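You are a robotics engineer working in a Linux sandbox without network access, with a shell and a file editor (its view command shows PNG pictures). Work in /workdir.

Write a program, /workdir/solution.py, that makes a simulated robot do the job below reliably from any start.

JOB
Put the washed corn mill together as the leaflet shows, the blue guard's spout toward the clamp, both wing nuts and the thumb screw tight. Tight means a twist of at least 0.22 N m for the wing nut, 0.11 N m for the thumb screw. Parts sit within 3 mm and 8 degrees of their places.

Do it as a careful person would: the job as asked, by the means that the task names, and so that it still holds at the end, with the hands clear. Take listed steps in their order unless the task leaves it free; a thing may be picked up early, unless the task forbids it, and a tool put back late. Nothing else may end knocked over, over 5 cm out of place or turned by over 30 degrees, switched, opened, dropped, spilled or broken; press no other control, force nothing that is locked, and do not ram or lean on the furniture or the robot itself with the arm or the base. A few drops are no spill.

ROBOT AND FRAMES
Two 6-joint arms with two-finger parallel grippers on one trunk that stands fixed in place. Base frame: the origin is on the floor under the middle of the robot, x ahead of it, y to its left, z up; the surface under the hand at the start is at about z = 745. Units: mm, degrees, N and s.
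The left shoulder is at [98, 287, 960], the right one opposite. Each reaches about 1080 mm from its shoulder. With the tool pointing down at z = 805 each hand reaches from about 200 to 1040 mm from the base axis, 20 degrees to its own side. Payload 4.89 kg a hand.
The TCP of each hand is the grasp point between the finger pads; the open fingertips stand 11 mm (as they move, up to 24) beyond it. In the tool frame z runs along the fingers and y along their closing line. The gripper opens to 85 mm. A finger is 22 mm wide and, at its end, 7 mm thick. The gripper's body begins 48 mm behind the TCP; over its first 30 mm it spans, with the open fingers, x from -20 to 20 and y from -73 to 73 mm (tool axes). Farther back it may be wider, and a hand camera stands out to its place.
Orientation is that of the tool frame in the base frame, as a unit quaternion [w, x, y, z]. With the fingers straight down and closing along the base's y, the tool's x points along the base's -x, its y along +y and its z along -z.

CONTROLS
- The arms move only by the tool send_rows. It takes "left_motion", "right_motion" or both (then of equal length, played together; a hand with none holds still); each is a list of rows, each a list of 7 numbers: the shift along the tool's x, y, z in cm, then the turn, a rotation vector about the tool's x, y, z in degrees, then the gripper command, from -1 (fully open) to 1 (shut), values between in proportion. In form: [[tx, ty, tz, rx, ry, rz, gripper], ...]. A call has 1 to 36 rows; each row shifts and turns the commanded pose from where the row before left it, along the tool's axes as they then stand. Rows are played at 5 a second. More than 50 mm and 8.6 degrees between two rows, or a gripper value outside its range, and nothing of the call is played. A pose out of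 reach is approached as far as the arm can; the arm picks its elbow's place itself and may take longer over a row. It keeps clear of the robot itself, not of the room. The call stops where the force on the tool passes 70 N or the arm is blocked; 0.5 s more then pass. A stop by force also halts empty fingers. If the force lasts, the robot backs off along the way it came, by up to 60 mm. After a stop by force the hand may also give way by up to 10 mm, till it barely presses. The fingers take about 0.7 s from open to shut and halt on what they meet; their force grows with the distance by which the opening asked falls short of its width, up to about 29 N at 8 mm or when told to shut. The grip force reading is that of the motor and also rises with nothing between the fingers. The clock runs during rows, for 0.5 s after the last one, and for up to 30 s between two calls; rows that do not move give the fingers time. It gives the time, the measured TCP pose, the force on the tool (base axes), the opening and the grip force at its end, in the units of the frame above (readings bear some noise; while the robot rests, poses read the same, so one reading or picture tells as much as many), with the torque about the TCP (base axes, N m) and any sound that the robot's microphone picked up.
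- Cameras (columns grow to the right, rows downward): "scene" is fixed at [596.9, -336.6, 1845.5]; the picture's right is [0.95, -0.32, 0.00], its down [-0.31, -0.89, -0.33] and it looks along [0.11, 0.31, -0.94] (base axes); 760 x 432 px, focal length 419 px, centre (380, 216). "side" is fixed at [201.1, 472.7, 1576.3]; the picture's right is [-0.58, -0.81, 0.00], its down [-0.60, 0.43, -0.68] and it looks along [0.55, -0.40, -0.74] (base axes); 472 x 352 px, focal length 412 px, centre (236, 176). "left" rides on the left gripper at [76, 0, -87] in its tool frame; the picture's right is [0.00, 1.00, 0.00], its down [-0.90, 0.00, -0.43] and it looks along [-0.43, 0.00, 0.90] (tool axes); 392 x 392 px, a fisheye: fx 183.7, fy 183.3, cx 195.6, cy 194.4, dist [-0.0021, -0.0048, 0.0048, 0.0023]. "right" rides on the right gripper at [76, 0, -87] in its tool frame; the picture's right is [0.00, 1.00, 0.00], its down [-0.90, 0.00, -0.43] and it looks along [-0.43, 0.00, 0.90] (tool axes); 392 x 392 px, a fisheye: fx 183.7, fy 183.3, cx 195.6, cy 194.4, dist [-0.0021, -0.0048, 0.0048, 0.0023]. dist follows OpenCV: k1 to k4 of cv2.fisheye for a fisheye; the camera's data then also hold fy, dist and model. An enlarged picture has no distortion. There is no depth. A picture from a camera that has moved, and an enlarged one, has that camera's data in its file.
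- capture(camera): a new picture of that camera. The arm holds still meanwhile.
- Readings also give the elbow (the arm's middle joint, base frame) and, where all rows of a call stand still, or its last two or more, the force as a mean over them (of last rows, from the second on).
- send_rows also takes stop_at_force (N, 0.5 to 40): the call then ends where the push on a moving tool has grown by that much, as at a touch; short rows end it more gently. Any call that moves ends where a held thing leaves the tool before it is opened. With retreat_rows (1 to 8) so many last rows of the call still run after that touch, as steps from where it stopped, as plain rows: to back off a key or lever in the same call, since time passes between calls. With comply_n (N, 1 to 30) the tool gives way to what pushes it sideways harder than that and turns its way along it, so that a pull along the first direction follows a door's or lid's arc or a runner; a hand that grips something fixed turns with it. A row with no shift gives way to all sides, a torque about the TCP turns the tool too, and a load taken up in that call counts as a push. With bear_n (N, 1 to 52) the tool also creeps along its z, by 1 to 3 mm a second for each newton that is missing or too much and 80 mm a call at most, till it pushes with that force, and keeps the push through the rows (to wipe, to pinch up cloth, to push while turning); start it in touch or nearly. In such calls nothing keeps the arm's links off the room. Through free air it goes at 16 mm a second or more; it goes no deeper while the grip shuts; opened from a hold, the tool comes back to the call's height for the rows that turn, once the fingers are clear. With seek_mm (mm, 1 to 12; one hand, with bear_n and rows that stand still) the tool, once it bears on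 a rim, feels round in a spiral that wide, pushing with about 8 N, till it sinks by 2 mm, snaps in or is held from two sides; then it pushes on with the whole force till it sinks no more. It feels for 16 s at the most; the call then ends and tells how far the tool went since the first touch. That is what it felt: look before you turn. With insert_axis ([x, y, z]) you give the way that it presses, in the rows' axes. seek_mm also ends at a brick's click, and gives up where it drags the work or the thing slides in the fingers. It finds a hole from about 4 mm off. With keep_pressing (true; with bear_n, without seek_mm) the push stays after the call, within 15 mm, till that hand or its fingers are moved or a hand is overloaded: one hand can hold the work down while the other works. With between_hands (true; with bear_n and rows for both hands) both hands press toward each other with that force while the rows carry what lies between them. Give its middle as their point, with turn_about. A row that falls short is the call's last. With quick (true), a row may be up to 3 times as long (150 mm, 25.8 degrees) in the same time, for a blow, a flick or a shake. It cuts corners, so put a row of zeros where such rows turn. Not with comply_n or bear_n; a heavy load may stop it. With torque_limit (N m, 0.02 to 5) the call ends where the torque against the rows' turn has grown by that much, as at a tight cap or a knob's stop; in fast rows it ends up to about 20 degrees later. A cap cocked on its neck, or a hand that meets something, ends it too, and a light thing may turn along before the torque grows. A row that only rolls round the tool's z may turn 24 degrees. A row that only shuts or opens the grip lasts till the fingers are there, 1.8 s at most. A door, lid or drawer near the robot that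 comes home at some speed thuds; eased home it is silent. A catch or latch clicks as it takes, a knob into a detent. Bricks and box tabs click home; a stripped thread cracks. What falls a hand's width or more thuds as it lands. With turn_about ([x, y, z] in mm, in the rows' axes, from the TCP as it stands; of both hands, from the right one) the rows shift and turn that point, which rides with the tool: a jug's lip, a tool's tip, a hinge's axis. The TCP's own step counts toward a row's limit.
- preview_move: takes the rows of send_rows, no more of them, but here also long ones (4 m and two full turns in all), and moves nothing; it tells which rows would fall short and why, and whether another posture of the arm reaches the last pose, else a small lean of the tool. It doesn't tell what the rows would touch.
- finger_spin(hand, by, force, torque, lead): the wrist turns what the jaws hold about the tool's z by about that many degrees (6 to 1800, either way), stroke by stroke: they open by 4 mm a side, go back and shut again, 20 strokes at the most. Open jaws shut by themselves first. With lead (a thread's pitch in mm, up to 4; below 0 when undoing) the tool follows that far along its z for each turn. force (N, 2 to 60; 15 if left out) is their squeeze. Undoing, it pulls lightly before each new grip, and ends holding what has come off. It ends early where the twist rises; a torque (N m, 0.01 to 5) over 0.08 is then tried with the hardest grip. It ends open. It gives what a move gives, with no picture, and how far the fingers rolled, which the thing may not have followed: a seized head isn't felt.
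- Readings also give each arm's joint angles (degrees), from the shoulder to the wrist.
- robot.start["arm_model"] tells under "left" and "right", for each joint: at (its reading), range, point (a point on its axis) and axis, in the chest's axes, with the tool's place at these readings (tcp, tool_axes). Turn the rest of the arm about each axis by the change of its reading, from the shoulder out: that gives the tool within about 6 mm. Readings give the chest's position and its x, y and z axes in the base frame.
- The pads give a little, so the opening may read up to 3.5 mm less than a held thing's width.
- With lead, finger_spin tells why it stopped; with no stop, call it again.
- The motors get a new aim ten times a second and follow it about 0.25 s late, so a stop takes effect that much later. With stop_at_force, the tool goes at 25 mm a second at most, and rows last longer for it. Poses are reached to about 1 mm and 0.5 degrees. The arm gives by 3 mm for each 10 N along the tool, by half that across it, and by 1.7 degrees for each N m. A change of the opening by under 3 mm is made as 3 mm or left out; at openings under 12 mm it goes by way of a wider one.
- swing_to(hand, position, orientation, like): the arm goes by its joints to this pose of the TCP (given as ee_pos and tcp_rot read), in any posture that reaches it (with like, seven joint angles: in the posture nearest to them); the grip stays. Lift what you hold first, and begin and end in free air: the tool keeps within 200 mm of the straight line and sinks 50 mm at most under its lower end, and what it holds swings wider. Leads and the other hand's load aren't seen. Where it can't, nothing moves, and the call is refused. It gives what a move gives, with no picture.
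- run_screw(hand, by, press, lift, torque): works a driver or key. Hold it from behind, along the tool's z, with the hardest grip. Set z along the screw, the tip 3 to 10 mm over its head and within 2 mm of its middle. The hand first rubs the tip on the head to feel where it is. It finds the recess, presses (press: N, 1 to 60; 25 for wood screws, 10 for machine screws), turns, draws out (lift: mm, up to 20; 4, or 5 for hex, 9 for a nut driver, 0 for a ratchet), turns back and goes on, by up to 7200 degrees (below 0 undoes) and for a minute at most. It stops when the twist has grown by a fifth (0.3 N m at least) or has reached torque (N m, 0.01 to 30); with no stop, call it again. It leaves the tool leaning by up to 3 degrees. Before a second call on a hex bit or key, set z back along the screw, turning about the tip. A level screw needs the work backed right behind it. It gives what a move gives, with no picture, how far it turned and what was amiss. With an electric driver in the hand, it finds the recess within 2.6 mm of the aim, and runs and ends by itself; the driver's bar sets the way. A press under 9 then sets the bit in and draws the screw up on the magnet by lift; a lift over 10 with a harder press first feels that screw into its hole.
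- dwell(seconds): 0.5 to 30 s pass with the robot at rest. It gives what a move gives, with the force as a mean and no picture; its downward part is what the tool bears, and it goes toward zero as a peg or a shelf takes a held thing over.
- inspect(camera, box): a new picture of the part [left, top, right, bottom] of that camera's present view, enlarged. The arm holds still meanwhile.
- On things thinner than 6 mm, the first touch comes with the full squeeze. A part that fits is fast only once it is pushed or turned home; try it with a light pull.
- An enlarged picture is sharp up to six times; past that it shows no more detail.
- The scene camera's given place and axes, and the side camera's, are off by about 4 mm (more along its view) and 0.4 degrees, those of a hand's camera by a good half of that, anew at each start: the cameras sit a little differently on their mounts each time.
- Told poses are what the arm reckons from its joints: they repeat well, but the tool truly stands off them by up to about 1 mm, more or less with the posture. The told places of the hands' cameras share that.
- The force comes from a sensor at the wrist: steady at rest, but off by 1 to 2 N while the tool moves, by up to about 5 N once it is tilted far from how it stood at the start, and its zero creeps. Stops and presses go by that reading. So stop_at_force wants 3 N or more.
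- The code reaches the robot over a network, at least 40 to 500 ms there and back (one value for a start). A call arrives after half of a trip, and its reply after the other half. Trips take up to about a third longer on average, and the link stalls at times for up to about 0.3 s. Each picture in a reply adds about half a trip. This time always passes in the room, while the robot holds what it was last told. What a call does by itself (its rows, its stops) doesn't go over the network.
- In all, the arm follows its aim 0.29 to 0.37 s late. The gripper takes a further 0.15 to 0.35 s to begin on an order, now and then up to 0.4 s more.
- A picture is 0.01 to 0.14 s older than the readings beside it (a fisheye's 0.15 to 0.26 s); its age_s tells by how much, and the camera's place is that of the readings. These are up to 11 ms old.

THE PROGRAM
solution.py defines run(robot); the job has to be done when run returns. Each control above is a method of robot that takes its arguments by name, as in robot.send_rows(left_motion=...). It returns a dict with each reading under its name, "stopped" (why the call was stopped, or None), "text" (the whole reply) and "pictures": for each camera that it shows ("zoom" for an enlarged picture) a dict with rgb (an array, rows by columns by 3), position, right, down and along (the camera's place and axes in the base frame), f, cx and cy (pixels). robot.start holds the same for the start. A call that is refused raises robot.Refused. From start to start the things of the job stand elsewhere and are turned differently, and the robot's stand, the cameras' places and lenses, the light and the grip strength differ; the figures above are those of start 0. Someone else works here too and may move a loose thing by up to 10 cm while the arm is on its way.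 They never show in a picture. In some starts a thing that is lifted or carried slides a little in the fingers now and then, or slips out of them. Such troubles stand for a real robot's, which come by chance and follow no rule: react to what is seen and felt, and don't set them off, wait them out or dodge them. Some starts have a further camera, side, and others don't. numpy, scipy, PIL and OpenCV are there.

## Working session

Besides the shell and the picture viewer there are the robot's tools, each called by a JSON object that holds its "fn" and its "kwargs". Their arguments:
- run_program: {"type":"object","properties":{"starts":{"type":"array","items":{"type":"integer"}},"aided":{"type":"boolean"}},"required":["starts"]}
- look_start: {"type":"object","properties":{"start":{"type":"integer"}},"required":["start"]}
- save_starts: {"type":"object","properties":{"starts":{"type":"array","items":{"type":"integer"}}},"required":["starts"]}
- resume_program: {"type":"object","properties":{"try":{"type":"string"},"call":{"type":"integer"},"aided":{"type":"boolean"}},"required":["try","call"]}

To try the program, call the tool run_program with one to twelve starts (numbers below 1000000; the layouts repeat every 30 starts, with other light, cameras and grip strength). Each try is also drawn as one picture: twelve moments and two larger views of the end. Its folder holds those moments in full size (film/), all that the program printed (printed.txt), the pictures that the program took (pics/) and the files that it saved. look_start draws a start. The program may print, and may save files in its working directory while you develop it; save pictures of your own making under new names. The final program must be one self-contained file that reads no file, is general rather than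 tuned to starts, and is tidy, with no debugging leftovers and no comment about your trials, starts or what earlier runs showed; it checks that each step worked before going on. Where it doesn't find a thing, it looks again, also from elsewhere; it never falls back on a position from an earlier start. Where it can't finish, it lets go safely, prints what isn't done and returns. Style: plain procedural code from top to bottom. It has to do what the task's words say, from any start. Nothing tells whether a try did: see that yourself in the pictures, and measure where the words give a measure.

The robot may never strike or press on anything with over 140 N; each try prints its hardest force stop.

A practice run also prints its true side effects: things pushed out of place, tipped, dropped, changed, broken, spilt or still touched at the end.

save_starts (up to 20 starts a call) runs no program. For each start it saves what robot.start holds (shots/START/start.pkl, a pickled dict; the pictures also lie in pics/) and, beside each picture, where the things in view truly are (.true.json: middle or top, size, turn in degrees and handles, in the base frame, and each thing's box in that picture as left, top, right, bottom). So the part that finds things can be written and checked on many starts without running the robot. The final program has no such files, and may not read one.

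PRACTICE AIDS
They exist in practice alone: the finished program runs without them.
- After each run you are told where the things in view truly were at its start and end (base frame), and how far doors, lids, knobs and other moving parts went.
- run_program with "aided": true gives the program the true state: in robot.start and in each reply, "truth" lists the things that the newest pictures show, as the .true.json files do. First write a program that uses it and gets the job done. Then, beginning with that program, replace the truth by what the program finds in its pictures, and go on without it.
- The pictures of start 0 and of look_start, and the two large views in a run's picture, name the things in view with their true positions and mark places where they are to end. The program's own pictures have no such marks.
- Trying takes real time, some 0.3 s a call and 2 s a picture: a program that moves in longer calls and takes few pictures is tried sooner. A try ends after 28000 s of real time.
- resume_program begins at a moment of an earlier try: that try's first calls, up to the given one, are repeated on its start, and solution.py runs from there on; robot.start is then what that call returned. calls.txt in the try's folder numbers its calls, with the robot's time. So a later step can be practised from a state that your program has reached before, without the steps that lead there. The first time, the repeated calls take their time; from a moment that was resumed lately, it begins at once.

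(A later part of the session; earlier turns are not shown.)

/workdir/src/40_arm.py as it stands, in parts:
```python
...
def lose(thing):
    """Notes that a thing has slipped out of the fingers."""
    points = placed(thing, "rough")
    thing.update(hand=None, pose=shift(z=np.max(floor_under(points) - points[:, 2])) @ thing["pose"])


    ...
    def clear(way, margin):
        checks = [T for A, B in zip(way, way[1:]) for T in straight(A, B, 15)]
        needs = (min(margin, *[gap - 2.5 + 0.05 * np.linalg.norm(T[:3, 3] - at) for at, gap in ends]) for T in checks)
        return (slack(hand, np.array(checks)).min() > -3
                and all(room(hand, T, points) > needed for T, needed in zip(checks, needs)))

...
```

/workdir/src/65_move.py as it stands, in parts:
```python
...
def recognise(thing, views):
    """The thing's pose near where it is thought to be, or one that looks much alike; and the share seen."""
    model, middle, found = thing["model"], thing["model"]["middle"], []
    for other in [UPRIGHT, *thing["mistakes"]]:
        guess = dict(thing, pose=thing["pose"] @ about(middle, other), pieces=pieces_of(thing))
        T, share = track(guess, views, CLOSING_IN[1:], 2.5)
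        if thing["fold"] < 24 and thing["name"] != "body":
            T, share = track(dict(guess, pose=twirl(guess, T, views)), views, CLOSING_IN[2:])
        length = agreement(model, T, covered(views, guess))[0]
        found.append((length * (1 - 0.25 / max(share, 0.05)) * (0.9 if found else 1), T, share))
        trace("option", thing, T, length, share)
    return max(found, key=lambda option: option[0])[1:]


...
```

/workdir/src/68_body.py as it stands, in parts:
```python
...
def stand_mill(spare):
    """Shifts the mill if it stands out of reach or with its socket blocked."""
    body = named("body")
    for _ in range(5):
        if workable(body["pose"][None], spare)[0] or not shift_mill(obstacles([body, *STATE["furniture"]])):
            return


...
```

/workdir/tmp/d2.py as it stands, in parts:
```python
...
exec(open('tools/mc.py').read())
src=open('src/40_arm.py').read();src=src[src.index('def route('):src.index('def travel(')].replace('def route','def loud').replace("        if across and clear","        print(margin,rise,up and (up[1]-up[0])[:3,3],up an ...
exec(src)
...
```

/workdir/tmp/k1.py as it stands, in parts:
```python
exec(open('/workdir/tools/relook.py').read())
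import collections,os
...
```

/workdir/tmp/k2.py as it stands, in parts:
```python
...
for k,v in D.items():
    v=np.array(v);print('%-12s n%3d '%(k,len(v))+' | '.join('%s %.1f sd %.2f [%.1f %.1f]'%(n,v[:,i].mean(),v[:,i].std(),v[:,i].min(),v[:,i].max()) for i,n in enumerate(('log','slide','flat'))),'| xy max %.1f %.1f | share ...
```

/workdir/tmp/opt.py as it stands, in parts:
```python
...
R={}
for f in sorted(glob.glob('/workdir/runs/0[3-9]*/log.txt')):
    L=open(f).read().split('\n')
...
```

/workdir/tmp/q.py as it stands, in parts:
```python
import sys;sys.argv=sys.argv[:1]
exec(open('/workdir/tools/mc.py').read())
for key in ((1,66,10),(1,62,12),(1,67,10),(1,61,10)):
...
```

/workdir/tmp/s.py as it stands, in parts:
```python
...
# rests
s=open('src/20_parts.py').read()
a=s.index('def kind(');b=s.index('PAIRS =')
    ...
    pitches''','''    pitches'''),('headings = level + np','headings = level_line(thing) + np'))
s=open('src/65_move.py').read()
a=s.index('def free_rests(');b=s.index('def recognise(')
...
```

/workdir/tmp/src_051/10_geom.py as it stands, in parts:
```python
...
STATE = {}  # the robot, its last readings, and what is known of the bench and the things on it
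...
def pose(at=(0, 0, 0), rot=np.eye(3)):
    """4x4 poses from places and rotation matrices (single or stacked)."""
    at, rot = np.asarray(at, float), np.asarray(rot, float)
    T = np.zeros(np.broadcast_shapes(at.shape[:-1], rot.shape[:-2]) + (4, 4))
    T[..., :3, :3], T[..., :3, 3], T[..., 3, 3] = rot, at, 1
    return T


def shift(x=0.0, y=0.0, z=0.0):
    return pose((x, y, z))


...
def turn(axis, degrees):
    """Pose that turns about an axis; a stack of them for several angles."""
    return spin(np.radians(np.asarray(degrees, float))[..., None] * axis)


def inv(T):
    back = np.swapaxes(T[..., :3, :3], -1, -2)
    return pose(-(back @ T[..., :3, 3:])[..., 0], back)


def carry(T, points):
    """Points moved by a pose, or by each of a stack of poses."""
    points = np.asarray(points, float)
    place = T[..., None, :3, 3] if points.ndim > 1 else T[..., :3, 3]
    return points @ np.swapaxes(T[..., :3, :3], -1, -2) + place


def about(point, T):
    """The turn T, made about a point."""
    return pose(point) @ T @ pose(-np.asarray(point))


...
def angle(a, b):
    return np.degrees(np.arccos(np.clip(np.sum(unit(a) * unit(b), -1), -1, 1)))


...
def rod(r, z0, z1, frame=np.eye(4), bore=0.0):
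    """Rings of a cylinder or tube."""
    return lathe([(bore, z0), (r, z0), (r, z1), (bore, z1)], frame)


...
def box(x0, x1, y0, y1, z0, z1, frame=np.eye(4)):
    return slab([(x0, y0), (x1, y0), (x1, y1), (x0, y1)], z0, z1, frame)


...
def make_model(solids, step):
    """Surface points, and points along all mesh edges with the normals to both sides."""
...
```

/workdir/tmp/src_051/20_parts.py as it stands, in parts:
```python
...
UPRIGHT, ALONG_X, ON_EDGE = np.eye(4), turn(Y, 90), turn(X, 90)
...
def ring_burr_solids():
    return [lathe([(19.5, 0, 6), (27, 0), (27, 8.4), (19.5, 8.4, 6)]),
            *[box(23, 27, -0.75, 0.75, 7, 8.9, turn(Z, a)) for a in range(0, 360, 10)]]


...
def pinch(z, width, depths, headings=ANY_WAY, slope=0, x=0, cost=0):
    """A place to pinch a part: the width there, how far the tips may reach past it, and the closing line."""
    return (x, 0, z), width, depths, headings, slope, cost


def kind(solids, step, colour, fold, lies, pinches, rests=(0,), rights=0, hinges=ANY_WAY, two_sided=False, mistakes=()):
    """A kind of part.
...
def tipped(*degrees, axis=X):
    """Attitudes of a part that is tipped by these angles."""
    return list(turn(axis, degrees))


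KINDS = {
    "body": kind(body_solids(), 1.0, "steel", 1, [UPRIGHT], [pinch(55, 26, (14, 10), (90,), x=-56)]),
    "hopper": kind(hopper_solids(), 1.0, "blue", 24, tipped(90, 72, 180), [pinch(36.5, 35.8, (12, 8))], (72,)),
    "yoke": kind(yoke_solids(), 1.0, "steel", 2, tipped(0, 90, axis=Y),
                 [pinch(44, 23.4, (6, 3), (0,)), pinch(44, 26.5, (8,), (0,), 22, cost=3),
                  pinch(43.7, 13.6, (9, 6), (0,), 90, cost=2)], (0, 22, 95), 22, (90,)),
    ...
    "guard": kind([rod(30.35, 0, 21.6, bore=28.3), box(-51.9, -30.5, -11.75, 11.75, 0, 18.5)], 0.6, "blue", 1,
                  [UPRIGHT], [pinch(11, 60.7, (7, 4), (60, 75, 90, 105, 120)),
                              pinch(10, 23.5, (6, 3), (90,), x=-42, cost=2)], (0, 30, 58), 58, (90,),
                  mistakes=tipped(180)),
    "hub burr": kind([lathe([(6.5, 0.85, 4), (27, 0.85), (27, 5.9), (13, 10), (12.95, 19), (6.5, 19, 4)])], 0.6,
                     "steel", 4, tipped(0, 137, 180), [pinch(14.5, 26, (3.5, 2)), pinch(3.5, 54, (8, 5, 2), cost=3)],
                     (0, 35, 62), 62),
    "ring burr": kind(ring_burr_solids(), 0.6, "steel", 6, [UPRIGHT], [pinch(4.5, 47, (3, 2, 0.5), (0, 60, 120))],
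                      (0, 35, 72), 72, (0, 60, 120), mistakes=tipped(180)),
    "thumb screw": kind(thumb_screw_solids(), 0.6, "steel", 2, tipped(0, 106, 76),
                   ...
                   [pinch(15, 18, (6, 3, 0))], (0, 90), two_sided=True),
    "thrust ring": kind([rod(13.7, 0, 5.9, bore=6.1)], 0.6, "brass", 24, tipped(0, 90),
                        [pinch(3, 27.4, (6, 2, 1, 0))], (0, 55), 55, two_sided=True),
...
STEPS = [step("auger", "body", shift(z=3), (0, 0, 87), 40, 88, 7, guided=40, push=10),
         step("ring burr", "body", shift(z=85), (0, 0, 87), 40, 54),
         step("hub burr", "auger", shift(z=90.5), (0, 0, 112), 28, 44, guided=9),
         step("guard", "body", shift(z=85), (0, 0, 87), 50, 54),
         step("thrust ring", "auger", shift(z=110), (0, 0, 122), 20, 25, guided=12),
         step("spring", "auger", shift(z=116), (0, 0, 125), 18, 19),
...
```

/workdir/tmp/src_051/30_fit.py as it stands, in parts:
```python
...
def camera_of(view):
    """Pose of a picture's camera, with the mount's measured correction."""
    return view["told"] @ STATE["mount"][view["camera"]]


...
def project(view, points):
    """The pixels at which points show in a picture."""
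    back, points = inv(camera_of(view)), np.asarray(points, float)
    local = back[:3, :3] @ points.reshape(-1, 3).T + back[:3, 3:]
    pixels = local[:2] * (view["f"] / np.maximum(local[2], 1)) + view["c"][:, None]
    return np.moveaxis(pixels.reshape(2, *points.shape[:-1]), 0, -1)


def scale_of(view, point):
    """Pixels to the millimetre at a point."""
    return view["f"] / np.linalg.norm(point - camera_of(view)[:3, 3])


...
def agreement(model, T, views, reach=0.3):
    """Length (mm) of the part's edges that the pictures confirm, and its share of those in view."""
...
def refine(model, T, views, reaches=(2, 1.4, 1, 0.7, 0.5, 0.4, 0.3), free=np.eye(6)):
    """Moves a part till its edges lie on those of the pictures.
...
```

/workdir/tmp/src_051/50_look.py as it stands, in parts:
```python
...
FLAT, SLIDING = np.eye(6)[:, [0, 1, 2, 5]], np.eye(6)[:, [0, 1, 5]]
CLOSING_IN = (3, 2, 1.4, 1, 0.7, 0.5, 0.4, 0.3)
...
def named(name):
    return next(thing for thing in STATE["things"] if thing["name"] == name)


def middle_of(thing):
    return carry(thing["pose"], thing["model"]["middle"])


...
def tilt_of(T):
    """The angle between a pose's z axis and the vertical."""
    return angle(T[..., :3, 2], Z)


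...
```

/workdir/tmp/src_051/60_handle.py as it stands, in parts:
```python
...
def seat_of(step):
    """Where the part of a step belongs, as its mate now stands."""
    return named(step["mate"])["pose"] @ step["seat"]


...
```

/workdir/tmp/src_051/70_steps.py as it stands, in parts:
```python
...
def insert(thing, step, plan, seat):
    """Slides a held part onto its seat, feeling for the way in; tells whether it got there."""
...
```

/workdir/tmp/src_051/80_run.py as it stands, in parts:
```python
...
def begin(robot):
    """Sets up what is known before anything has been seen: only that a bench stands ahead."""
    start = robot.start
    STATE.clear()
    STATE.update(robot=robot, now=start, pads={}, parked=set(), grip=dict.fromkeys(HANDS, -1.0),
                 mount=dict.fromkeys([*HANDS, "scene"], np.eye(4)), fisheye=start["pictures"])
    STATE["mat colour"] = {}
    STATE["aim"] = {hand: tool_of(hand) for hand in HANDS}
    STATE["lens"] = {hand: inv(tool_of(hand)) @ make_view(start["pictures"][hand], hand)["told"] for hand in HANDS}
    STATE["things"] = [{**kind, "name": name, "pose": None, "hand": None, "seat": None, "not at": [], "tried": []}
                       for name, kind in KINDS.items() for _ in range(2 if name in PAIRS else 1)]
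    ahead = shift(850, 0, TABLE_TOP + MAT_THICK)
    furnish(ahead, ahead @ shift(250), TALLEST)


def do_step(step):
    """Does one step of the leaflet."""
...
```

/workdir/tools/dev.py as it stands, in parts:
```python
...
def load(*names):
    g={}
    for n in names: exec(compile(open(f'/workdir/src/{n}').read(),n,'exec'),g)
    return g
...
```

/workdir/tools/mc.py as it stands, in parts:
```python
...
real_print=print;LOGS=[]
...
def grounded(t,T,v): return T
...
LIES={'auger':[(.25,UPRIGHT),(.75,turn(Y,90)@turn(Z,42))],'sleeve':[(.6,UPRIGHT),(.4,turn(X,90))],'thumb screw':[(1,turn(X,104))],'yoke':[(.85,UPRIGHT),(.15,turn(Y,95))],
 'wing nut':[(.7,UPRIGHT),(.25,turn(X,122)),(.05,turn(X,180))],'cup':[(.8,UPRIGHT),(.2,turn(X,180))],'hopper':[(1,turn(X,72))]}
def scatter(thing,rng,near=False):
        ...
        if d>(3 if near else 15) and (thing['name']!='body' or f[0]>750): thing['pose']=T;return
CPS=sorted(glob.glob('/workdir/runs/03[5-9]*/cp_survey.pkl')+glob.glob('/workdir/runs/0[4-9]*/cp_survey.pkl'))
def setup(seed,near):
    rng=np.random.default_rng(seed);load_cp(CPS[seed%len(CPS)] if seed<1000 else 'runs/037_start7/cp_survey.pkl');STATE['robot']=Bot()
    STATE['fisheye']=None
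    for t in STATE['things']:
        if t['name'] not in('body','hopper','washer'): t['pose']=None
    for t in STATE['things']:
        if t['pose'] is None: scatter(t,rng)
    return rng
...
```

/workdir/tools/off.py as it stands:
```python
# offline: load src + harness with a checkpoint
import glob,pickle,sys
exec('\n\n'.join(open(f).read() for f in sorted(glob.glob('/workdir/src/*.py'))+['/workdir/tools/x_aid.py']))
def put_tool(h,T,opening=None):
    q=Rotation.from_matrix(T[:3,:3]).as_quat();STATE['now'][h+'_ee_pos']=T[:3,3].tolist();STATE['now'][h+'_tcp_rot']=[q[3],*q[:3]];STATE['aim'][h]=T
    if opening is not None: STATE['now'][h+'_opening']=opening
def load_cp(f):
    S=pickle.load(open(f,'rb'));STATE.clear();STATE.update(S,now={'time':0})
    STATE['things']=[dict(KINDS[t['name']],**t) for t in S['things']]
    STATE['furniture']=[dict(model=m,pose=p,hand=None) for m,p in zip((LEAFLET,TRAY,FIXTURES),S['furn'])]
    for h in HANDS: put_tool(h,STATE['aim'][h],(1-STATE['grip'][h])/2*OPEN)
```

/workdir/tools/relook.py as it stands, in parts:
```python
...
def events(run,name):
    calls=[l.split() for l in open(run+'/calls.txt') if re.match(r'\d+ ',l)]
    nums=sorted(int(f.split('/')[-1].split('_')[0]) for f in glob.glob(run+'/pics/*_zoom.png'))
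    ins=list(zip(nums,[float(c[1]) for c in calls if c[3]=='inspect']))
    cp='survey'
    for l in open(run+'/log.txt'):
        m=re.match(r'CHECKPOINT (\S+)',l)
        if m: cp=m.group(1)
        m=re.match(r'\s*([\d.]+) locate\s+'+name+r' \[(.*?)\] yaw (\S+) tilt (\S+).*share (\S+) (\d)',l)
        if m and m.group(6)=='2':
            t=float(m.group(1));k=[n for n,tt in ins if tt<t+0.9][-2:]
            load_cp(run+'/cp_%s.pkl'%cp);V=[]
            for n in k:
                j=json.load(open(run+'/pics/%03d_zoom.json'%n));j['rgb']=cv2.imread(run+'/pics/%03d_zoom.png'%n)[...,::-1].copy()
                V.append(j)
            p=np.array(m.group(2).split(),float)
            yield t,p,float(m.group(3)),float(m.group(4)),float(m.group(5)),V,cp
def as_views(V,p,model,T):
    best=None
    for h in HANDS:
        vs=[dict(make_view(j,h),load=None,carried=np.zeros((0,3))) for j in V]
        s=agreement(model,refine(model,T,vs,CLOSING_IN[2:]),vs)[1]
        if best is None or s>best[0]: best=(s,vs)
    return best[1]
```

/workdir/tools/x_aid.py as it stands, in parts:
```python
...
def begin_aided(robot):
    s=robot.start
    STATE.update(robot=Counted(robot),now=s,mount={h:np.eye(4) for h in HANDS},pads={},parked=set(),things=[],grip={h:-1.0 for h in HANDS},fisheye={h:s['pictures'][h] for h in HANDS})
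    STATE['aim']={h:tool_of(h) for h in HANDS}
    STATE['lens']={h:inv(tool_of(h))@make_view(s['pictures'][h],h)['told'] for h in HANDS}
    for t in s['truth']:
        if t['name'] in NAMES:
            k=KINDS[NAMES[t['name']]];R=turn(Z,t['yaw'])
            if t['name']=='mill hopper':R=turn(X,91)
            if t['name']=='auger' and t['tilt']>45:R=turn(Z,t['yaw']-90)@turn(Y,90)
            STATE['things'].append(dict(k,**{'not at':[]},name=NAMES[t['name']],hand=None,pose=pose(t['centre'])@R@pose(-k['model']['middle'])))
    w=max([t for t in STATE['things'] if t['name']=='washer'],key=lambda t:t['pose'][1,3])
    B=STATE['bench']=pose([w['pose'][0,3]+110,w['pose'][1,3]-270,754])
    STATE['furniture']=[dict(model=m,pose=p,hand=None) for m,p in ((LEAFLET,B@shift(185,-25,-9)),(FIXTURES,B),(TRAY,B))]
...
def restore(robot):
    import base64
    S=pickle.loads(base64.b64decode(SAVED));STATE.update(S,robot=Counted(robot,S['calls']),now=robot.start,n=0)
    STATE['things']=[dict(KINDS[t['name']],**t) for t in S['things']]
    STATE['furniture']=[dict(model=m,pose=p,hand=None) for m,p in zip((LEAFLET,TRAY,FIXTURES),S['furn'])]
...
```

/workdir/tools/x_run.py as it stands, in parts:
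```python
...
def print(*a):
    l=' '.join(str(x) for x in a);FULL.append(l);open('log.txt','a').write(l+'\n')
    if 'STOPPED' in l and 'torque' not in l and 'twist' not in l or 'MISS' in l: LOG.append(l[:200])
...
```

View /workdir/tmp/a.png

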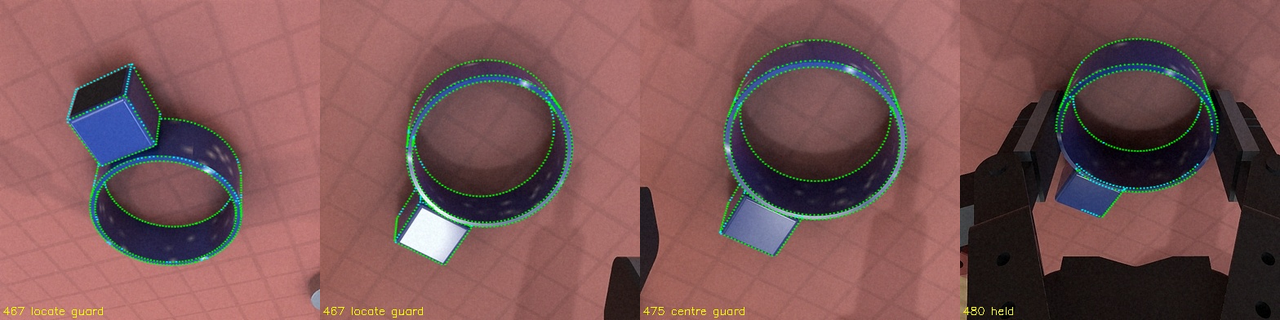

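```bash
cd /workdir; cat > tmp/gviews.py <<'EOF'
exec(open('/workdir/tools/relook.py').read())
out=[]
for run in sorted(glob.glob('/workdir/runs/0[3-9]*')):
    if not glob.glob(run+'/log.txt') or not glob.glob(run+'/cp_survey.pkl') or int(run.split('/')[-1][:3])<38: continue
    try:
      for t,p,yaw,tilt,share,V,cp in events(run,'guard'):
        if share<.5 or tilt>3: continue
        g=named('guard');T=pose(p)@turn(Z,yaw);vs=as_views(V,p,g['model'],T)
        T=refine(g['model'],T,vs,CLOSING_IN[2:],FLAT)
        for v in vs: v['told']=camera_of(v);v['camera']='scene'
        out.append((run.split('/')[-1],T,vs));print(out[-1][0],'%.2f %.2f'%(share,agreement(g['model'],T,vs)[1]),end=' | ')
    except Exception as e: print('ERR',run,repr(e))
pickle.dump(out,open('/workdir/tmp/gviews.pkl','wb'));print(len(out))
EOF
./py tmp/gviews.py | tail -c 1500
cat > tmp/gshow.py <<'EOF'
exec(open('/workdir/tools/off.py').read())
STATE['mount']={'scene':np.eye(4)}
D=pickle.load(open('/workdir/tmp/gviews.pkl','rb'));ims=[]
for name,T,vs in D[::5][:12]:
    v=max(vs,key=lambda v:angle(camera_of(v)[:3,3]-T[:3,3],Z));c=project(v,carry(T,(-38,0,10)));s=int(26*scale_of(v,T[:3,3]))
    im=cv2.resize(cv2.getRectSubPix(v['rgb'],(2*s,2*s),tuple(map(float,c))),(320,320),interpolation=cv2.INTER_CUBIC)
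    ims.append(np.uint8(255*(im/255)**.7)[...,::-1])
cv2.imwrite('/workdir/tmp/a.png',np.vstack([np.hstack(ims[k:k+4]) for k in range(0,len(ims)//4*4,4)]))
EOF
./py tmp/gshow.py
```

```text
038_start10 0.76 0.64 | 038_start2 0.81 0.80 | 038_start6 0.64 0.56 | 038_start7 0.75 0.70 | 038_start8 0.77 0.78 | 038_start9 0.75 0.72 | 039_start11 0.75 0.71 | 039_start12 0.73 0.76 | 039_start13 0.80 0.78 | 039_start14 0.75 0.72 | 039_start15 0.74 0.72 | 039_start15 0.76 0.73 | 039_start16 0.66 0.56 | 040_start0 0.61 0.62 | 040_start1 0.75 0.69 | 040_start17 0.78 0.79 | 040_start18 0.60 0.59 | 040_start19 0.71 0.73 | 040_start3 0.67 0.76 | 043_start30 0.75 0.76 | 043_start31 0.81 0.80 | 043_start32 0.69 0.70 | 043_start33 0.72 0.69 | 043_start33 0.80 0.77 | 043_start34 0.76 0.63 | 043_start35 0.65 0.70 | 045_start37 0.80 0.77 | 045_start38 0.79 0.81 | 045_start41 0.71 0.73 | 045_start45 0.79 0.79 | 045_start47 0.78 0.81 | 045_start49 0.78 0.77 | 048_start28 0.69 0.62 | 048_start51 0.76 0.61 | 048_start53 0.81 0.75 | 048_start53 0.79 0.75 | 048_start54 0.77 0.76 | 048_start56 0.80 0.73 | 048_start58 0.63 0.75 | 048_start58 0.69 0.76 | 050_start62 0.79 0.79 | 050_start67 0.80 0.72 | 050_start75 0.67 0.70 | 050_start77 0.78 0.75 | 050_start79 0.77 0.80 | 050_start88 0.78 0.79 | 051_start100 0.70 0.77 | 051_start103 0.83 0.77 | 051_start108 0.80 0.78 | 051_start90 0.76 0.67 | 051_start94 0.56 0.52 | 051_start95 0.76 0.73 | 056_start101 0.70 0.71 | 056_start104 0.78 0.63 | 056_start109 0.80 0.75 | 056_start124 0.75 0.58 | 056_start96 0.64 0.68 | 056_start96 0.74 0.66 | 056_start97 0.73 0.68 | 59
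```

View /workdir/tmp/a.png

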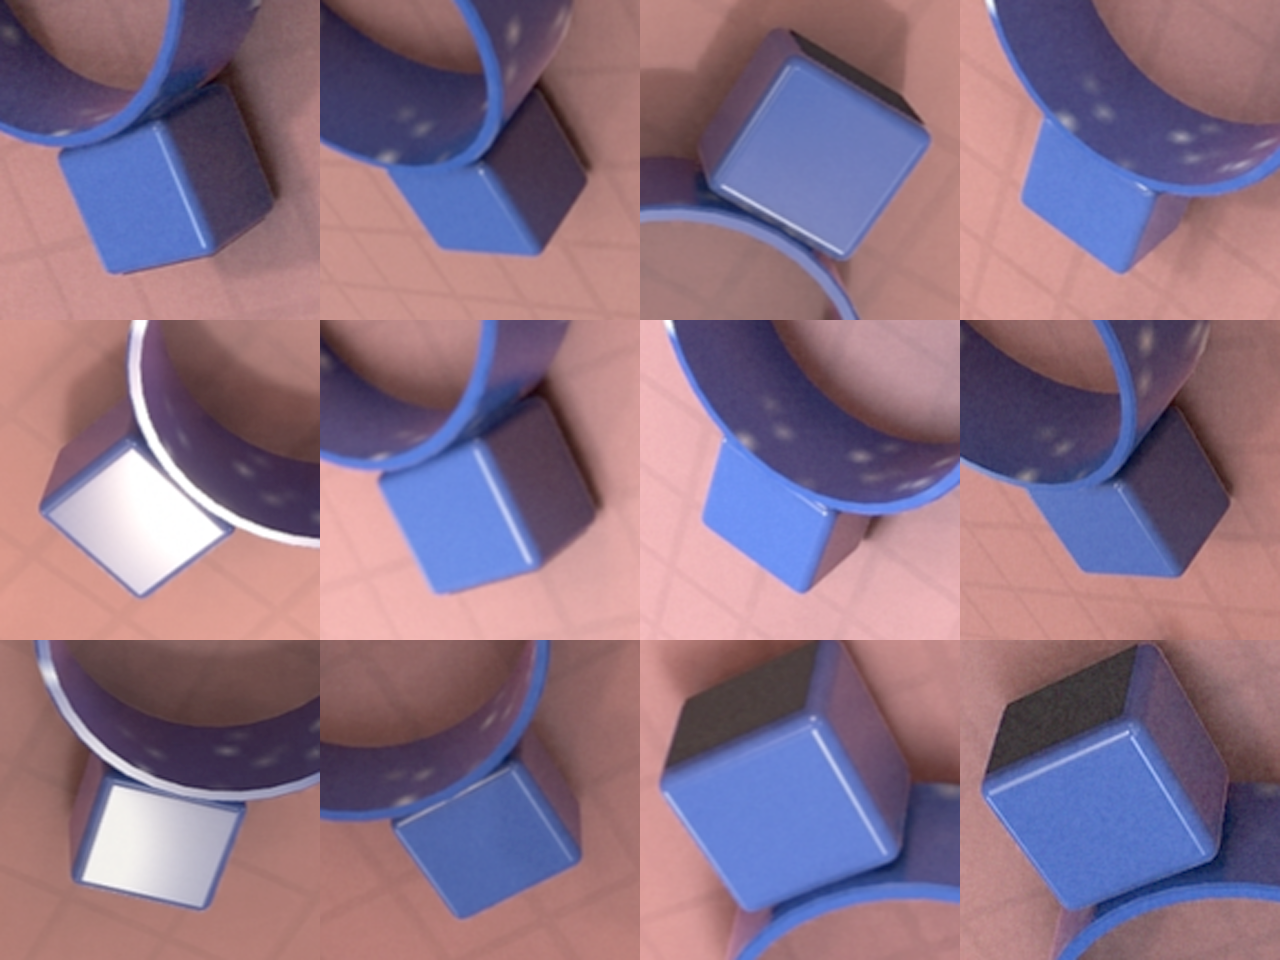

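```bash
cd /workdir; nproc; cat > tmp/gfit.py <<'EOF'
exec(open('/workdir/tools/off.py').read())
from multiprocessing import Pool
STATE['mount']={'scene':np.eye(4)}
D=pickle.load(open('/workdir/tmp/gviews.pkl','rb'))
ring=make_model([rod(30.35,0,21.6,bore=28.3)],.6)
D=[(n,T,V) for n,T,V in D]
def mod(p): return make_model([rod(p[5],0,p[7],bore=p[6]),box(p[0],p[1],-p[2],p[2],p[3],p[4])],.6)
def score(p):
    m=mod(p);s=[]
    for n,T,V in D[::2]:
        T=refine(m,T,V,(.7,.5,.3),FLAT);s.append(agreement(m,T,V)[1])
    return np.mean(s)
def ratios(p):
    m=mod(p);r=[]
    for n,T,V in D:
        o=[]
        for M in (UPRIGHT,turn(X,180)):
            A=refine(m,T@about(m['middle'],M),V,CLOSING_IN[1:],FLAT);l,s=agreement(m,A,V);o.append(l*(1-.25/s))
        r.append(o[1]/o[0])
    return np.percentile(r,[0,10,50,90,97,100]).round(2)
p=np.array([-51.9,-30.5,11.75,0,18.5,30.35,28.3,21.6])
print(score(p),ratios(p),flush=True)
with Pool(4) as pool:
  for st in (.8,.4,.2):
    for i in range(8):
        C=[p+np.eye(8)[i]*d*st*(1 if i<5 else .4) for d in (-2,-1,0,1,2)];s=pool.map(score,C);p=C[int(np.argmax(s))]
    print(p,max(s),ratios(p),flush=True)
EOF
time ./py tmp/gfit.py
```

```text
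2
0.709177004897474 [0.85 0.87 0.92 0.97 0.98 1.  ]
[-51.9  -30.5   11.75   1.6   18.5   30.35  28.3   21.6 ] 0.7125697913602046 [0.84 0.9  0.94 0.98 0.99 0.99]
[-51.9  -30.1   11.75   1.6   18.5   30.35  28.3   21.6 ] 0.7126101009122304 [0.86 0.9  0.95 0.98 0.99 0.99]
[-51.9  -30.3   11.75   1.6   18.5   30.35  28.38  21.6 ] 0.7140392404249094 [0.85 0.89 0.95 0.98 0.99 1.01]
real	2m33.823s
user	3m32.357s
sys	0m0.469s
```

```bash
cd /workdir; cat > tmp/ed.py <<'EOF'
import sys;sys.path.insert(0,'tools');from sub import sub
sub('src/20_parts.py',('''                  [UPRIGHT], [pinch(11, 60.7, (7, 4), (60, 75, 90, 105, 120)),
                              pinch(10, 23.5, (6, 3), (90,), x=-42, cost=2)], (0, 30, 58), 58, (90,),
                  mistakes=tipped(180)),''','''                  [UPRIGHT, ON_EDGE @ turn(Z, 22)],
                  [pinch(11, 60.7, (7, 4), (60, 75, 90, 105, 120)), pinch(10, 23.5, (6, 3), (90,), x=-42, cost=2)],
                  (0, 30, 58), 58, (90,), mistakes=tipped(180)),'''))
EOF
./py tmp/ed.py
cat > tools/mc2.py <<'EOF'
# planning Monte Carlo for the rarer attitudes after a fall: mc2.py seed0 seed1 near steps...
import sys;A=sys.argv[1:];sys.argv=sys.argv[:1]
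exec(open('/workdir/tools/mc.py').read())
_scatter=scatter
ODD={'guard':[(.25,ON_EDGE@turn(Z,22)),(.25,ON_EDGE@turn(Z,158)),(.5,turn(X,180))],'ring burr':[(.8,turn(X,180)),(.2,ON_EDGE)],'hub burr':[(.5,turn(X,137)),(.5,turn(X,180))],
'spring':[(1,ON_EDGE)],'thrust ring':[(1,ON_EDGE)],'cup':[(1,ON_EDGE)],'wing nut':[(1,ON_EDGE@turn(Z,15))],'hopper':[(1,turn(X,180))],'washer':[(1,ON_EDGE)],'yoke':[(1,turn(Y,95))]}
for seed in range(int(A[0]),int(A[1])):
  for k in map(int,A[3:]):
    rng=setup(seed,0)
    try: stand_mill(6)
    except RuntimeError: continue
    for s in STEPS[:k]:
        t=next(t for t in STATE['things'] if t['name']==s['part'] and t['seat'] is None);t['pose']=seat_of(s);t['seat']=inv(named('body')['pose'])@t['pose']
    step=STEPS[k];thing=next(t for t in STATE['things'] if t['name']==step['part'] and t['seat'] is None)
    old=dict(LIES);LIES.update(ODD);scatter(thing,rng,int(A[2]));LIES.clear();LIES.update(old)
    loc=carry(inv(STATE['bench']),middle_of(thing)).round();tilt=tilt_of(thing['pose']);err='';LOGS.clear();t0=time.time()
    try: do_step(step)
    except RuntimeError as e: err='FAIL '+str(e)
    real_print(seed,k,step['part'],loc,'%.0f'%tilt,err,'|',len(LOGS),' ; '.join(LOGS[:7]).replace('plan ','').replace('pick ','').replace('place ','>'),'%.0fs'%(time.time()-t0),flush=True)
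EOF
(timeout 500 ./py tools/mc2.py 0 7 0 3 > tmp/m1.txt 2>&1 &  timeout 500 ./py tools/mc2.py 7 14 1 3 > tmp/m2.txt 2>&1; wait); cut -c1-330 tmp/m1.txt tmp/m2.txt
```

```text
0 3 guard [106.  16.  11.] 180 FAIL no hold was found on the guard | 32 None ; MILL right 0(-0) >0 w 26 cost 6.2 ; None ; NUDGE [-46. -27.   0.] ; None ; NUDGE [ 26. -46.   0.] ; None 54s
1 3 guard [106.  91.  26.] 90  | 4 left 40(-2) >50 w 61 cost 9.3 ; left 40(-2) >50 w 61 cost 7.4 ; None ; left 0(0) >0 w 61 cost 1.4 6s
2 3 guard [ 28. 195.  11.] 180  | 4 left 60(9) >62 w 24 cost 17.4 ; left 60(9) >62 w 24 cost 12.1 ; None ; left 0(-0) >0 w 61 cost 2.1 8s
3 3 guard [-28. 314.  26.] 90  | 5 MILL right 0(-0) >0 w 26 cost 21.6 ; left 47(4) >68 w 61 cost 12.8 ; left 47(4) >68 w 61 cost 9.7 ; None ; left 0(-0) >0 w 61 cost 1.2 7s
4 3 guard [ 111. -385.   11.] 180 FAIL no hold was found on the guard | 32 None ; NUDGE [-46.  26.   0.] ; None ; NUDGE [ 46. -26.   0.] ; None ; NUDGE [-46.  26.   0.] ; None 56s
5 3 guard [-188. -405.    2.] 180  | 4 right 45(-7) >78 w 61 cost 14.7 ; right 45(-7) >78 w 61 cost 11.3 ; None ; right 0(-0) >0 w 61 cost 2.1 7s
6 3 guard [  26. -370.   11.] 180  | 4 right 45(-7) >77 w 61 cost 15.6 ; right 45(-7) >77 w 61 cost 11.3 ; None ; right 0(-0) >0 w 61 cost 2.1 8s
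7 3 guard [-50.  67.  11.] 180  | 6 None ; MILL right 0(-0) >0 w 26 cost 6.6 ; left 45(-7) >77 w 61 cost 13.1 ; left 45(-7) >77 w 61 cost 10.0 ; None ; left 0(-0) >0 w 61 cost 1.5 16s
8 3 guard [-222.   76.    2.] 180  | 4 right 60(9) >68 w 61 cost 20.9 ; right 60(9) >68 w 61 cost 16.8 ; None ; right 0(0) >0 w 61 cost 1.6 9s
9 3 guard [12. 45. 26.] 90  | 41 left 56(6) >23 w 61 cost 9.7 ; left 56(6) >23 w 61 cost 6.3 ; NOROUTE ; left 56(6) >56 w 61 cost 91.5 ; NOROUTE ; left 56(6) >23 w 61 cost 11.2 ; left 56(6) >23 w 61 cost 6.2 128s
10 3 guard [-1. 99. 26.] 90 FAIL no plan | 3 None ; MILL None ; NUDGE None 13s
11 3 guard [-195.   68.   17.] 90  | 4 left 40(2) >55 w 61 cost 12.5 ; left 40(2) >55 w 61 cost 9.8 ; None ; left 0(0) >0 w 61 cost 1.7 6s
12 3 guard [-204.  170.    2.] 180  | 4 left 60(9) >62 w 24 cost 19.2 ; left 60(9) >62 w 24 cost 12.3 ; None ; left 0(0) >0 w 61 cost 2.3 12s
13 3 guard [-198.   -8.    2.] 180  | 4 right 45(-7) >77 w 61 cost 15.0 ; right 45(-7) >77 w 61 cost 11.6 ; None ; right 0(0) >0 w 61 cost 1.2 9s
```

```bash
cd /workdir; cat > tmp/ed.py <<'EOF'
import sys;sys.path.insert(0,'tools');from sub import sub
sub('src/20_parts.py',('''pinch(10, 23.5, (6, 3), (90,), x=-42, cost=2)],
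                  (0, 30, 58), 58, (90,), mistakes=tipped(180)),''','''pinch(10, 23.5, (6, 3), (90,), x=-42, cost=2),
                   pinch(10.8, 21.6, (8,), (-22, 22), 90, x=26, cost=4)],
                  (0, 30, 58, 180), 58, (90, 22, 158), mistakes=tipped(180)),'''))
EOF
./py tmp/ed.py
(timeout 560 ./py tools/mc2.py 0 7 0 3 > tmp/m1.txt 2>&1 &  timeout 560 ./py tools/mc2.py 7 14 1 3 > tmp/m2.txt 2>&1; wait); cut -c1-330 tmp/m1.txt tmp/m2.txt
```

```text
0 3 guard [106.  16.  11.] 180  | 10 right 15(-3) >15 w 61 cost 95.5 ; right 15(-3) >15 w 61 cost 95.5 ; None ; right 0(-0) >0 w 61 cost 71.6 ; right 0(-0) >0 w 61 cost 71.5 ; None ; right 45(-7) >82 w 61 cost 14.6 151s
1 3 guard [106.  91.  26.] 90  | 4 left 40(-2) >53 w 61 cost 9.4 ; left 40(-2) >53 w 61 cost 7.5 ; None ; left 0(0) >0 w 61 cost 1.6 8s
2 3 guard [ 28. 195.  11.] 180  | 4 left 60(9) >62 w 24 cost 17.4 ; left 60(9) >62 w 24 cost 12.1 ; None ; left 0(-0) >0 w 61 cost 2.1 10s
3 3 guard [-28. 314.  26.] 90  | 5 MILL right 0(-0) >0 w 26 cost 21.6 ; left 0(-0) >32 w 22 cost 12.6 ; left 0(0) >32 w 22 cost 8.5 ; None ; left 0(-0) >0 w 61 cost 1.7 11s
4 3 guard [ 111. -385.   11.] 180  | 19 right 0(0) >0 w 61 cost 94.1 ; right 0(0) >0 w 61 cost 93.7 ; None ; right 0(0) >0 w 61 cost 93.6 ; right 0(-0) >0 w 61 cost 93.5 ; None ; right 0(-0) >0 w 61 cost 93.6 322s
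5 3 guard [-188. -405.    2.] 180  | 4 right 45(-7) >78 w 61 cost 14.7 ; right 45(-7) >78 w 61 cost 11.3 ; None ; right 0(-0) >0 w 61 cost 2.1 10s
6 3 guard [  26. -370.   11.] 180  | 4 right 45(-7) >77 w 61 cost 15.6 ; right 45(-7) >77 w 61 cost 11.3 ; None ; right 0(-0) >0 w 61 cost 2.1 8s
7 3 guard [-50.  67.  11.] 180  | 7 left 15(-3) >15 w 61 cost 70.3 ; left 15(-3) >15 w 61 cost 70.0 ; None ; left 45(-7) >77 w 61 cost 12.7 ; left 45(-7) >77 w 61 cost 9.6 ; None ; left 0(0) >0 w 61 cost 1.3 60s
8 3 guard [-222.   76.    2.] 180  | 7 right 0(0) >0 w 61 cost 71.5 ; right 0(-0) >0 w 61 cost 71.3 ; None ; right 60(9) >62 w 61 cost 14.2 ; right 60(9) >62 w 61 cost 10.3 ; None ; right 0(-0) >0 w 61 cost 1.2 99s
9 3 guard [12. 45. 26.] 90  | 19 left 56(6) >23 w 61 cost 9.7 ; left 56(6) >23 w 61 cost 6.3 ; NOROUTE ; left 56(6) >56 w 61 cost 91.5 ; NOROUTE ; left 56(6) >23 w 61 cost 11.2 ; left 56(6) >23 w 61 cost 6.2 98s
10 3 guard [-1. 99. 26.] 90 FAIL no plan | 3 None ; MILL None ; NUDGE None 15s
11 3 guard [-195.   68.   17.] 90  | 4 left 40(2) >55 w 61 cost 12.5 ; left 40(2) >55 w 61 cost 9.8 ; None ; left 0(0) >0 w 61 cost 1.7 16s
12 3 guard [-204.  170.    2.] 180  | 4 left 60(9) >62 w 24 cost 19.2 ; left 60(9) >62 w 24 cost 12.3 ; None ; left 0(0) >0 w 61 cost 2.3 141s
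13 3 guard [-198.   -8.    2.] 180  | 4 right 45(-7) >77 w 61 cost 15.0 ; right 45(-7) >77 w 61 cost 11.6 ; None ; right 0(0) >0 w 61 cost 1.2 17s
```

```bash
cd /workdir; (timeout 570 ./py tools/mc2.py 0 5 0 1 2 6 > tmp/m1.txt 2>&1 &  timeout 570 ./py tools/mc2.py 0 4 0 4 5 9 12 15 10 > tmp/m2.txt 2>&1; wait); cut -c1-200 tmp/m1.txt tmp/m2.txt
```

```text
0 1 ring burr [131. -13.  27.] 90  | 4 right 30(-5) >25 w 47 cost 7.8 ; right 30(-5) >25 w 47 cost 6.1 ; None ; right 0(-0) >0 w 47 cost 1.3 16s
0 2 hub burr [131. -13.   9.] 180 FAIL no hold was found on the hub burr | 32 None ; NUDGE [-46.  26.   0.] ; None ; MILL right 0(-0) >0 w 26 cost 6.2 ; None ; NUDGE [  0. -53.   0.] ; None 268s
0 6 cup [131. -13.  12.] 90  | 1 right 30(-5) >60 w 25 cost 5.5 2s
1 1 ring burr [   0. -251.    4.] 180  | 4 right 45(-7) >63 w 47 cost 15.1 ; right 45(-7) >63 w 47 cost 10.2 ; None ; right 0(0) >0 w 47 cost 1.4 6s
1 2 hub burr [106.  91.  15.] 137  | 4 left 17(-3) >58 w 54 cost 14.4 ; left 17(-3) >58 w 54 cost 8.9 ; None ; left 0(-0) >0 w 26 cost 1.2 12s
1 6 cup [ -67. -161.   12.] 90  | 1 right 30(5) >60 w 25 cost 6.2 4s
2 1 ring burr [-169.  429.   18.] 90  | 4 left 0(0) >55 w 47 cost 7.5 ; left 0(0) >55 w 47 cost 7.3 ; None ; left 0(-0) >0 w 47 cost 1.3 13s
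2 2 hub burr [-169.  429.    0.] 180  | 4 left 45(-7) >74 w 54 cost 14.6 ; left 45(-7) >73 w 54 cost 10.3 ; None ; left 0(0) >0 w 26 cost 1.0 10s
2 6 cup [-169.  429.    3.] 90  | 1 right 30(-5) >60 w 25 cost 5.0 2s
3 1 ring burr [-28. 314.   4.] 180  | 5 MILL None ; right 45(-7) >63 w 47 cost 20.3 ; right 45(-7) >63 w 47 cost 15.7 ; None ; right 15(-3) >15 w 47 cost 3.9 7s
3 2 hub burr [-28. 314.  15.] 137  | 5 MILL right 0(-0) >0 w 26 cost 21.0 ; left 17(-3) >58 w 54 cost 13.9 ; left 17(-3) >58 w 54 cost 9.6 ; None ; left 0(0) >0 w 26 cost 1.5 11s
3 6 cup [-28. 314.  12.] 90  | 2 MILL right 0(-0) >0 w 26 cost 9.5 ; left 30(-5) >60 w 25 cost 6.1 4s
4 1 ring burr [ 111. -385.    4.] 180 FAIL no hold was found on the ring burr | 32 None ; NUDGE [-46.  26.   0.] ; None ; NUDGE [ 46. -26.   0.] ; None ; NUDGE [-46.  26.   0.] ; None 37s
4 2 hub burr [ 135. -125.    9.] 180  | 6 None ; NUDGE [-26.  46.   0.] ; left 60(9) >60 w 54 cost 24.1 ; left 60(9) >58 w 54 cost 13.6 ; None ; left 0(-0) >0 w 26 cost 1.1 26s
4 6 cup [ 135. -125.   12.] 90  | 1 right 30(-5) >60 w 25 cost 5.8 2s
0 4 thrust ring [131. -13.  14.] 90  | 1 right 30(-5) >60 w 27 cost 5.7 3s
0 5 spring [131. -13.  11.] 90  | 4 right 30(-5) >20 w 22 cost 6.8 ; right 30(-5) >20 w 22 cost 5.3 ; None ; right 0(0) >0 w 22 cost 0.9 20s
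0 9 yoke [ 20. -46.  14.] 95  | 6 None ; MILL left 0(-0) >0 w 26 cost 5.7 ; left 5(-0) >68 w 14 cost 13.1 ; left 5(-0) >68 w 14 cost 8.6 ; None ; left 0(-0) >0 w 23 cost 1.3 14s
0 12 wing nut [131. -13.   8.] 90  | 6 None ; NUDGE [-46.  26.   0.] ; right 15(3) >58 w 20 cost 26.5 ; right 15(3) >58 w 20 cost 19.0 ; None ; right 15(3) >15 w 17 cost 2.7 8s
0 15 hopper [106.  16.  48.] 180  | 4 right 60(-9) >50 w 36 cost 22.4 ; right 60(-9) >48 w 36 cost 19.3 ; None ; right 18(3) >15 w 36 cost 4.3 46s
0 10 washer [-132.  426.   11.] 90  | 1 left 61(8) >30 w 22 cost 4.7 2s
1 4 thrust ring [189. 249.   5.] 90  | 1 left 45(-7) >45 w 27 cost 6.0 5s
1 5 spring [189. 249.   2.] 90  | 4 left 45(7) >5 w 22 cost 7.2 ; left 45(7) >5 w 22 cost 5.0 ; None ; left 0(0) >0 w 22 cost 0.9 19s
1 9 yoke [  7. 259.  14.] 95  | 4 left 5(0) >68 w 14 cost 11.6 ; left 5(-0) >68 w 14 cost 8.7 ; None ; left 0(0) >0 w 23 cost 1.1 7s
1 12 wing nut [ -67. -161.    8.] 90  | 4 left 0(0) >59 w 20 cost 22.2 ; left 0(0) >59 w 20 cost 15.0 ; None ; left 0(-0) >0 w 17 cost 1.2 10s
1 15 hopper [   0. -251.   48.] 180  | 4 left 60(-9) >48 w 36 cost 19.7 ; left 60(-9) >48 w 36 cost 16.6 ; None ; left 18(3) >15 w 36 cost 3.1 27s
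1 10 washer [ -67. -161.   11.] 90  | 1 right 30(5) >5 w 22 cost 7.6 14s
2 4 thrust ring [-169.  429.    5.] 90  | 1 right 45(-7) >45 w 27 cost 5.1 6s
2 5 spring [-169.  429.    2.] 90  | 4 left 30(-5) >20 w 22 cost 6.6 ; left 30(-5) >20 w 22 cost 5.1 ; None ; left 0(-0) >0 w 22 cost 0.8 31s
2 9 yoke [ 28. 195.  14.] 95  | 4 left 5(0) >68 w 14 cost 11.8 ; left 5(0) >68 w 14 cost 8.8 ; None ; left 0(0) >0 w 23 cost 1.5 7s
2 12 wing nut [-169.  429.   -1.] 90  | 4 left 15(-3) >58 w 20 cost 21.0 ; left 15(-3) >58 w 20 cost 13.5 ; None ; left 0(-0) >0 w 17 cost 0.8 10s
2 15 hopper [ 28. 195.  48.] 180  | 4 left 60(-9) >50 w 36 cost 19.1 ; left 60(-9) >48 w 36 cost 16.9 ; None ; left 18(3) >15 w 36 cost 3.1 26s
2 10 washer [-169.  429.    2.] 90  | 1 left 60(9) >30 w 22 cost 5.1 3s
3 4 thrust ring [-28. 314.  14.] 90  | 2 MILL right 0(-0) >0 w 26 cost 19.7 ; left 45(-7) >45 w 27 cost 5.9 9s
3 5 spring [-28. 314.  11.] 90  | 5 MILL right 0(-0) >0 w 26 cost 19.7 ; left 30(5) >20 w 22 cost 7.2 ; left 30(5) >20 w 22 cost 5.8 ; None ; left 0(-0) >0 w 22 cost 0.9 31s
3 9 yoke [-190. -137.    5.] 95  | 5 MILL right 0(-0) >0 w 26 cost 7.4 ; right 5(0) >68 w 14 cost 11.2 ; right 5(0) >68 w 14 cost 8.2 ; None ; right 0(0) >0 w 23 cost 0.7 8s
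3 12 wing nut [-28. 314.   8.] 90  | 5 MILL right 15(-3) >15 w 26 cost 9.3 ; left 15(-3) >58 w 20 cost 25.1 ; left 15(-3) >58 w 20 cost 17.9 ; None ; left 15(-3) >15 w 17 cost 2.5 14s
3 15 hopper [-28. 314.  48.] 180  | 5 MILL right 15(-3) >15 w 26 cost 9.3 ; left 60(-9) >50 w 36 cost 19.8 ; left 60(-9) >48 w 36 cost 17.5 ; None ; left 18(3) >15 w 36 cost 3.4 28s
3 10 washer [-122.  243.   11.] 90  | 2 MILL right 15(-3) >15 w 26 cost 9.3 ; left 61(8) >30 w 22 cost 6.7 11s
```

```bash
cd /workdir; cat > tmp/ed.py <<'EOF'
import sys;sys.path.insert(0,'tools');from sub import sub
sub('src/20_parts.py',('''                     (0, 35, 62), 62),''','''                     (0, 35, 62, 180), 62),'''),
('''kind(ring_burr_solids(), 0.6, "steel", 6, [UPRIGHT], [pinch(4.5, 47, (3, 2, 0.5), (0, 60, 120))],
                      (0, 35, 72), 72,''','''kind(ring_burr_solids(), 0.6, "steel", 6, tipped(0, 90), [pinch(4.5, 47, (3, 2, 0.5), (0, 60, 120))],
                      (0, 35, 72, 180), 72,'''))
sub('src/65_move.py',('''    model, middle, found = thing["model"], thing["model"]["middle"], []
''','''    model, middle, found = thing["model"], thing["model"]["middle"], []
    doubt = 1 if thing["fell"] else 0.9  # only a fall is likely to have turned it over
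'''),('(0.9 if found else 1)','(doubt if found else 1)'))
sub('src/40_arm.py',('thing.update(hand=None, pose=shift(z=np.max','thing.update(hand=None, fell=True, pose=shift(z=np.max'))
sub('src/80_run.py',('''    STATE["things"] = [{**kind, "name": name, "pose": None, "hand": None, "seat": None, "not at": [], "tried": []}
''','''    STATE["things"] = [dict(kind, name=name, pose=None, hand=None, seat=None, fell=False, tried=[], not_at=[])
'''))
EOF
./py tmp/ed.py; grep -n '"not at"' src/* ; grep -ln "not at" tools/*; ls tools; ls runs/*/scanned.pkl | wc -l
```

```text
src/55_find.py:141:    for place in thing["not at"]:
src/65_move.py:89:            thing.update({"pose": grounded(thing, T, views), "not at": []})
src/65_move.py:92:            thing["not at"] = thing["not at"] + [middle_of(thing)]
tools/x_aid.py
build.py
callpics.py
dev.py
final.py
lg.sh
lint.py
margins.py
mc.py
mc2.py
mock.py
mont.py
odd.py
off.py
pick.py
pk.py
probes.py
relook.py
scans.py
shapefit.py
snaps.py
sub.py
truth.py
x_aid.py
x_lib.py
x_lib2.py
x_run.py
78
```

```bash
cd /workdir; cat > tmp/ed.py <<'EOF'
import sys;sys.path.insert(0,'tools');from sub import sub
sub('src/55_find.py',('thing["not at"]','thing["not_at"]'))
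sub('src/65_move.py',('thing.update({"pose": grounded(thing, T, views), "not at": []})','thing.update(pose=grounded(thing, T, views), not_at=[])'),
('thing["not at"] = thing["not at"] + [middle_of(thing)]','thing["not_at"].append(middle_of(thing))'))
sub('tools/x_aid.py',("**{'not at':[]}","not_at=[],fell=False"),("STATE['things']=[dict(KINDS[t['name']],**t) for t in S['things']]","STATE['things']=[{**KINDS[t['name']],'not_at':[],'fell':False,**t} for t in S['things']]"))
sub('tools/off.py',("STATE['things']=[dict(KINDS[t['name']],**t) for t in S['things']]","STATE['things']=[{**KINDS[t['name']],'not_at':[],'fell':False,**t} for t in S['things']]"))
EOF
./py tmp/ed.py; cat tools/scans.py
```

```text
from mock import *
def scan_of(g,s):
    S=g['STATE'];f=sorted(glob.glob(f'/workdir/runs/*_start{s}/scanned.pkl'))
    if f: d=pickle.load(open(f[-1],'rb'))
    else:
        d=pickle.load(open(sorted(glob.glob(f'/workdir/runs/*_start{s}/scan.pkl'))[-1],'rb'));B,L=pickle.load(open('/workdir/tmp/furn.pkl','rb'))[s];d.update(bench=B,leaflet=L)
    r=Mock(g,s);d['truth']=d['truth'] or r.start['truth'];r.start['truth']=d['truth'];g['begin'](g['Counted'](r));S['mount'].update(d['mount']);g['furnish'](d['bench'],d['leaflet'],0)
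    for v in d['views']: v['tone']=cv2.GaussianBlur(np.log(v['rgb'].astype(np.float32)+25),(0,0),0.8);v['distances']=g['edge_distances'](v['tone'])
    S['mat colour']={h:g['mat_colour']([v for v in d['views'] if v['camera']==h]) for h in g['HANDS']}
    d['views']=g['without_known'](d['views'],None)
    return d
HAVE=sorted({int(f.split('start')[1].split('/')[0]) for f in glob.glob('/workdir/runs/*/scan*.pkl')})
def crop(g,t,T,v,half=100,scale=2,reach=.6):
    im=draw(g,t['model'],T,v,scale=scale,reach=reach);c=(g['project'](v,g['carry'](T,t['model']['middle']))*scale).astype(int);c=np.clip(c,half,int(392*scale)-half);return im[c[1]-half:c[1]+half,c[0]-half:c[0]+half]
```

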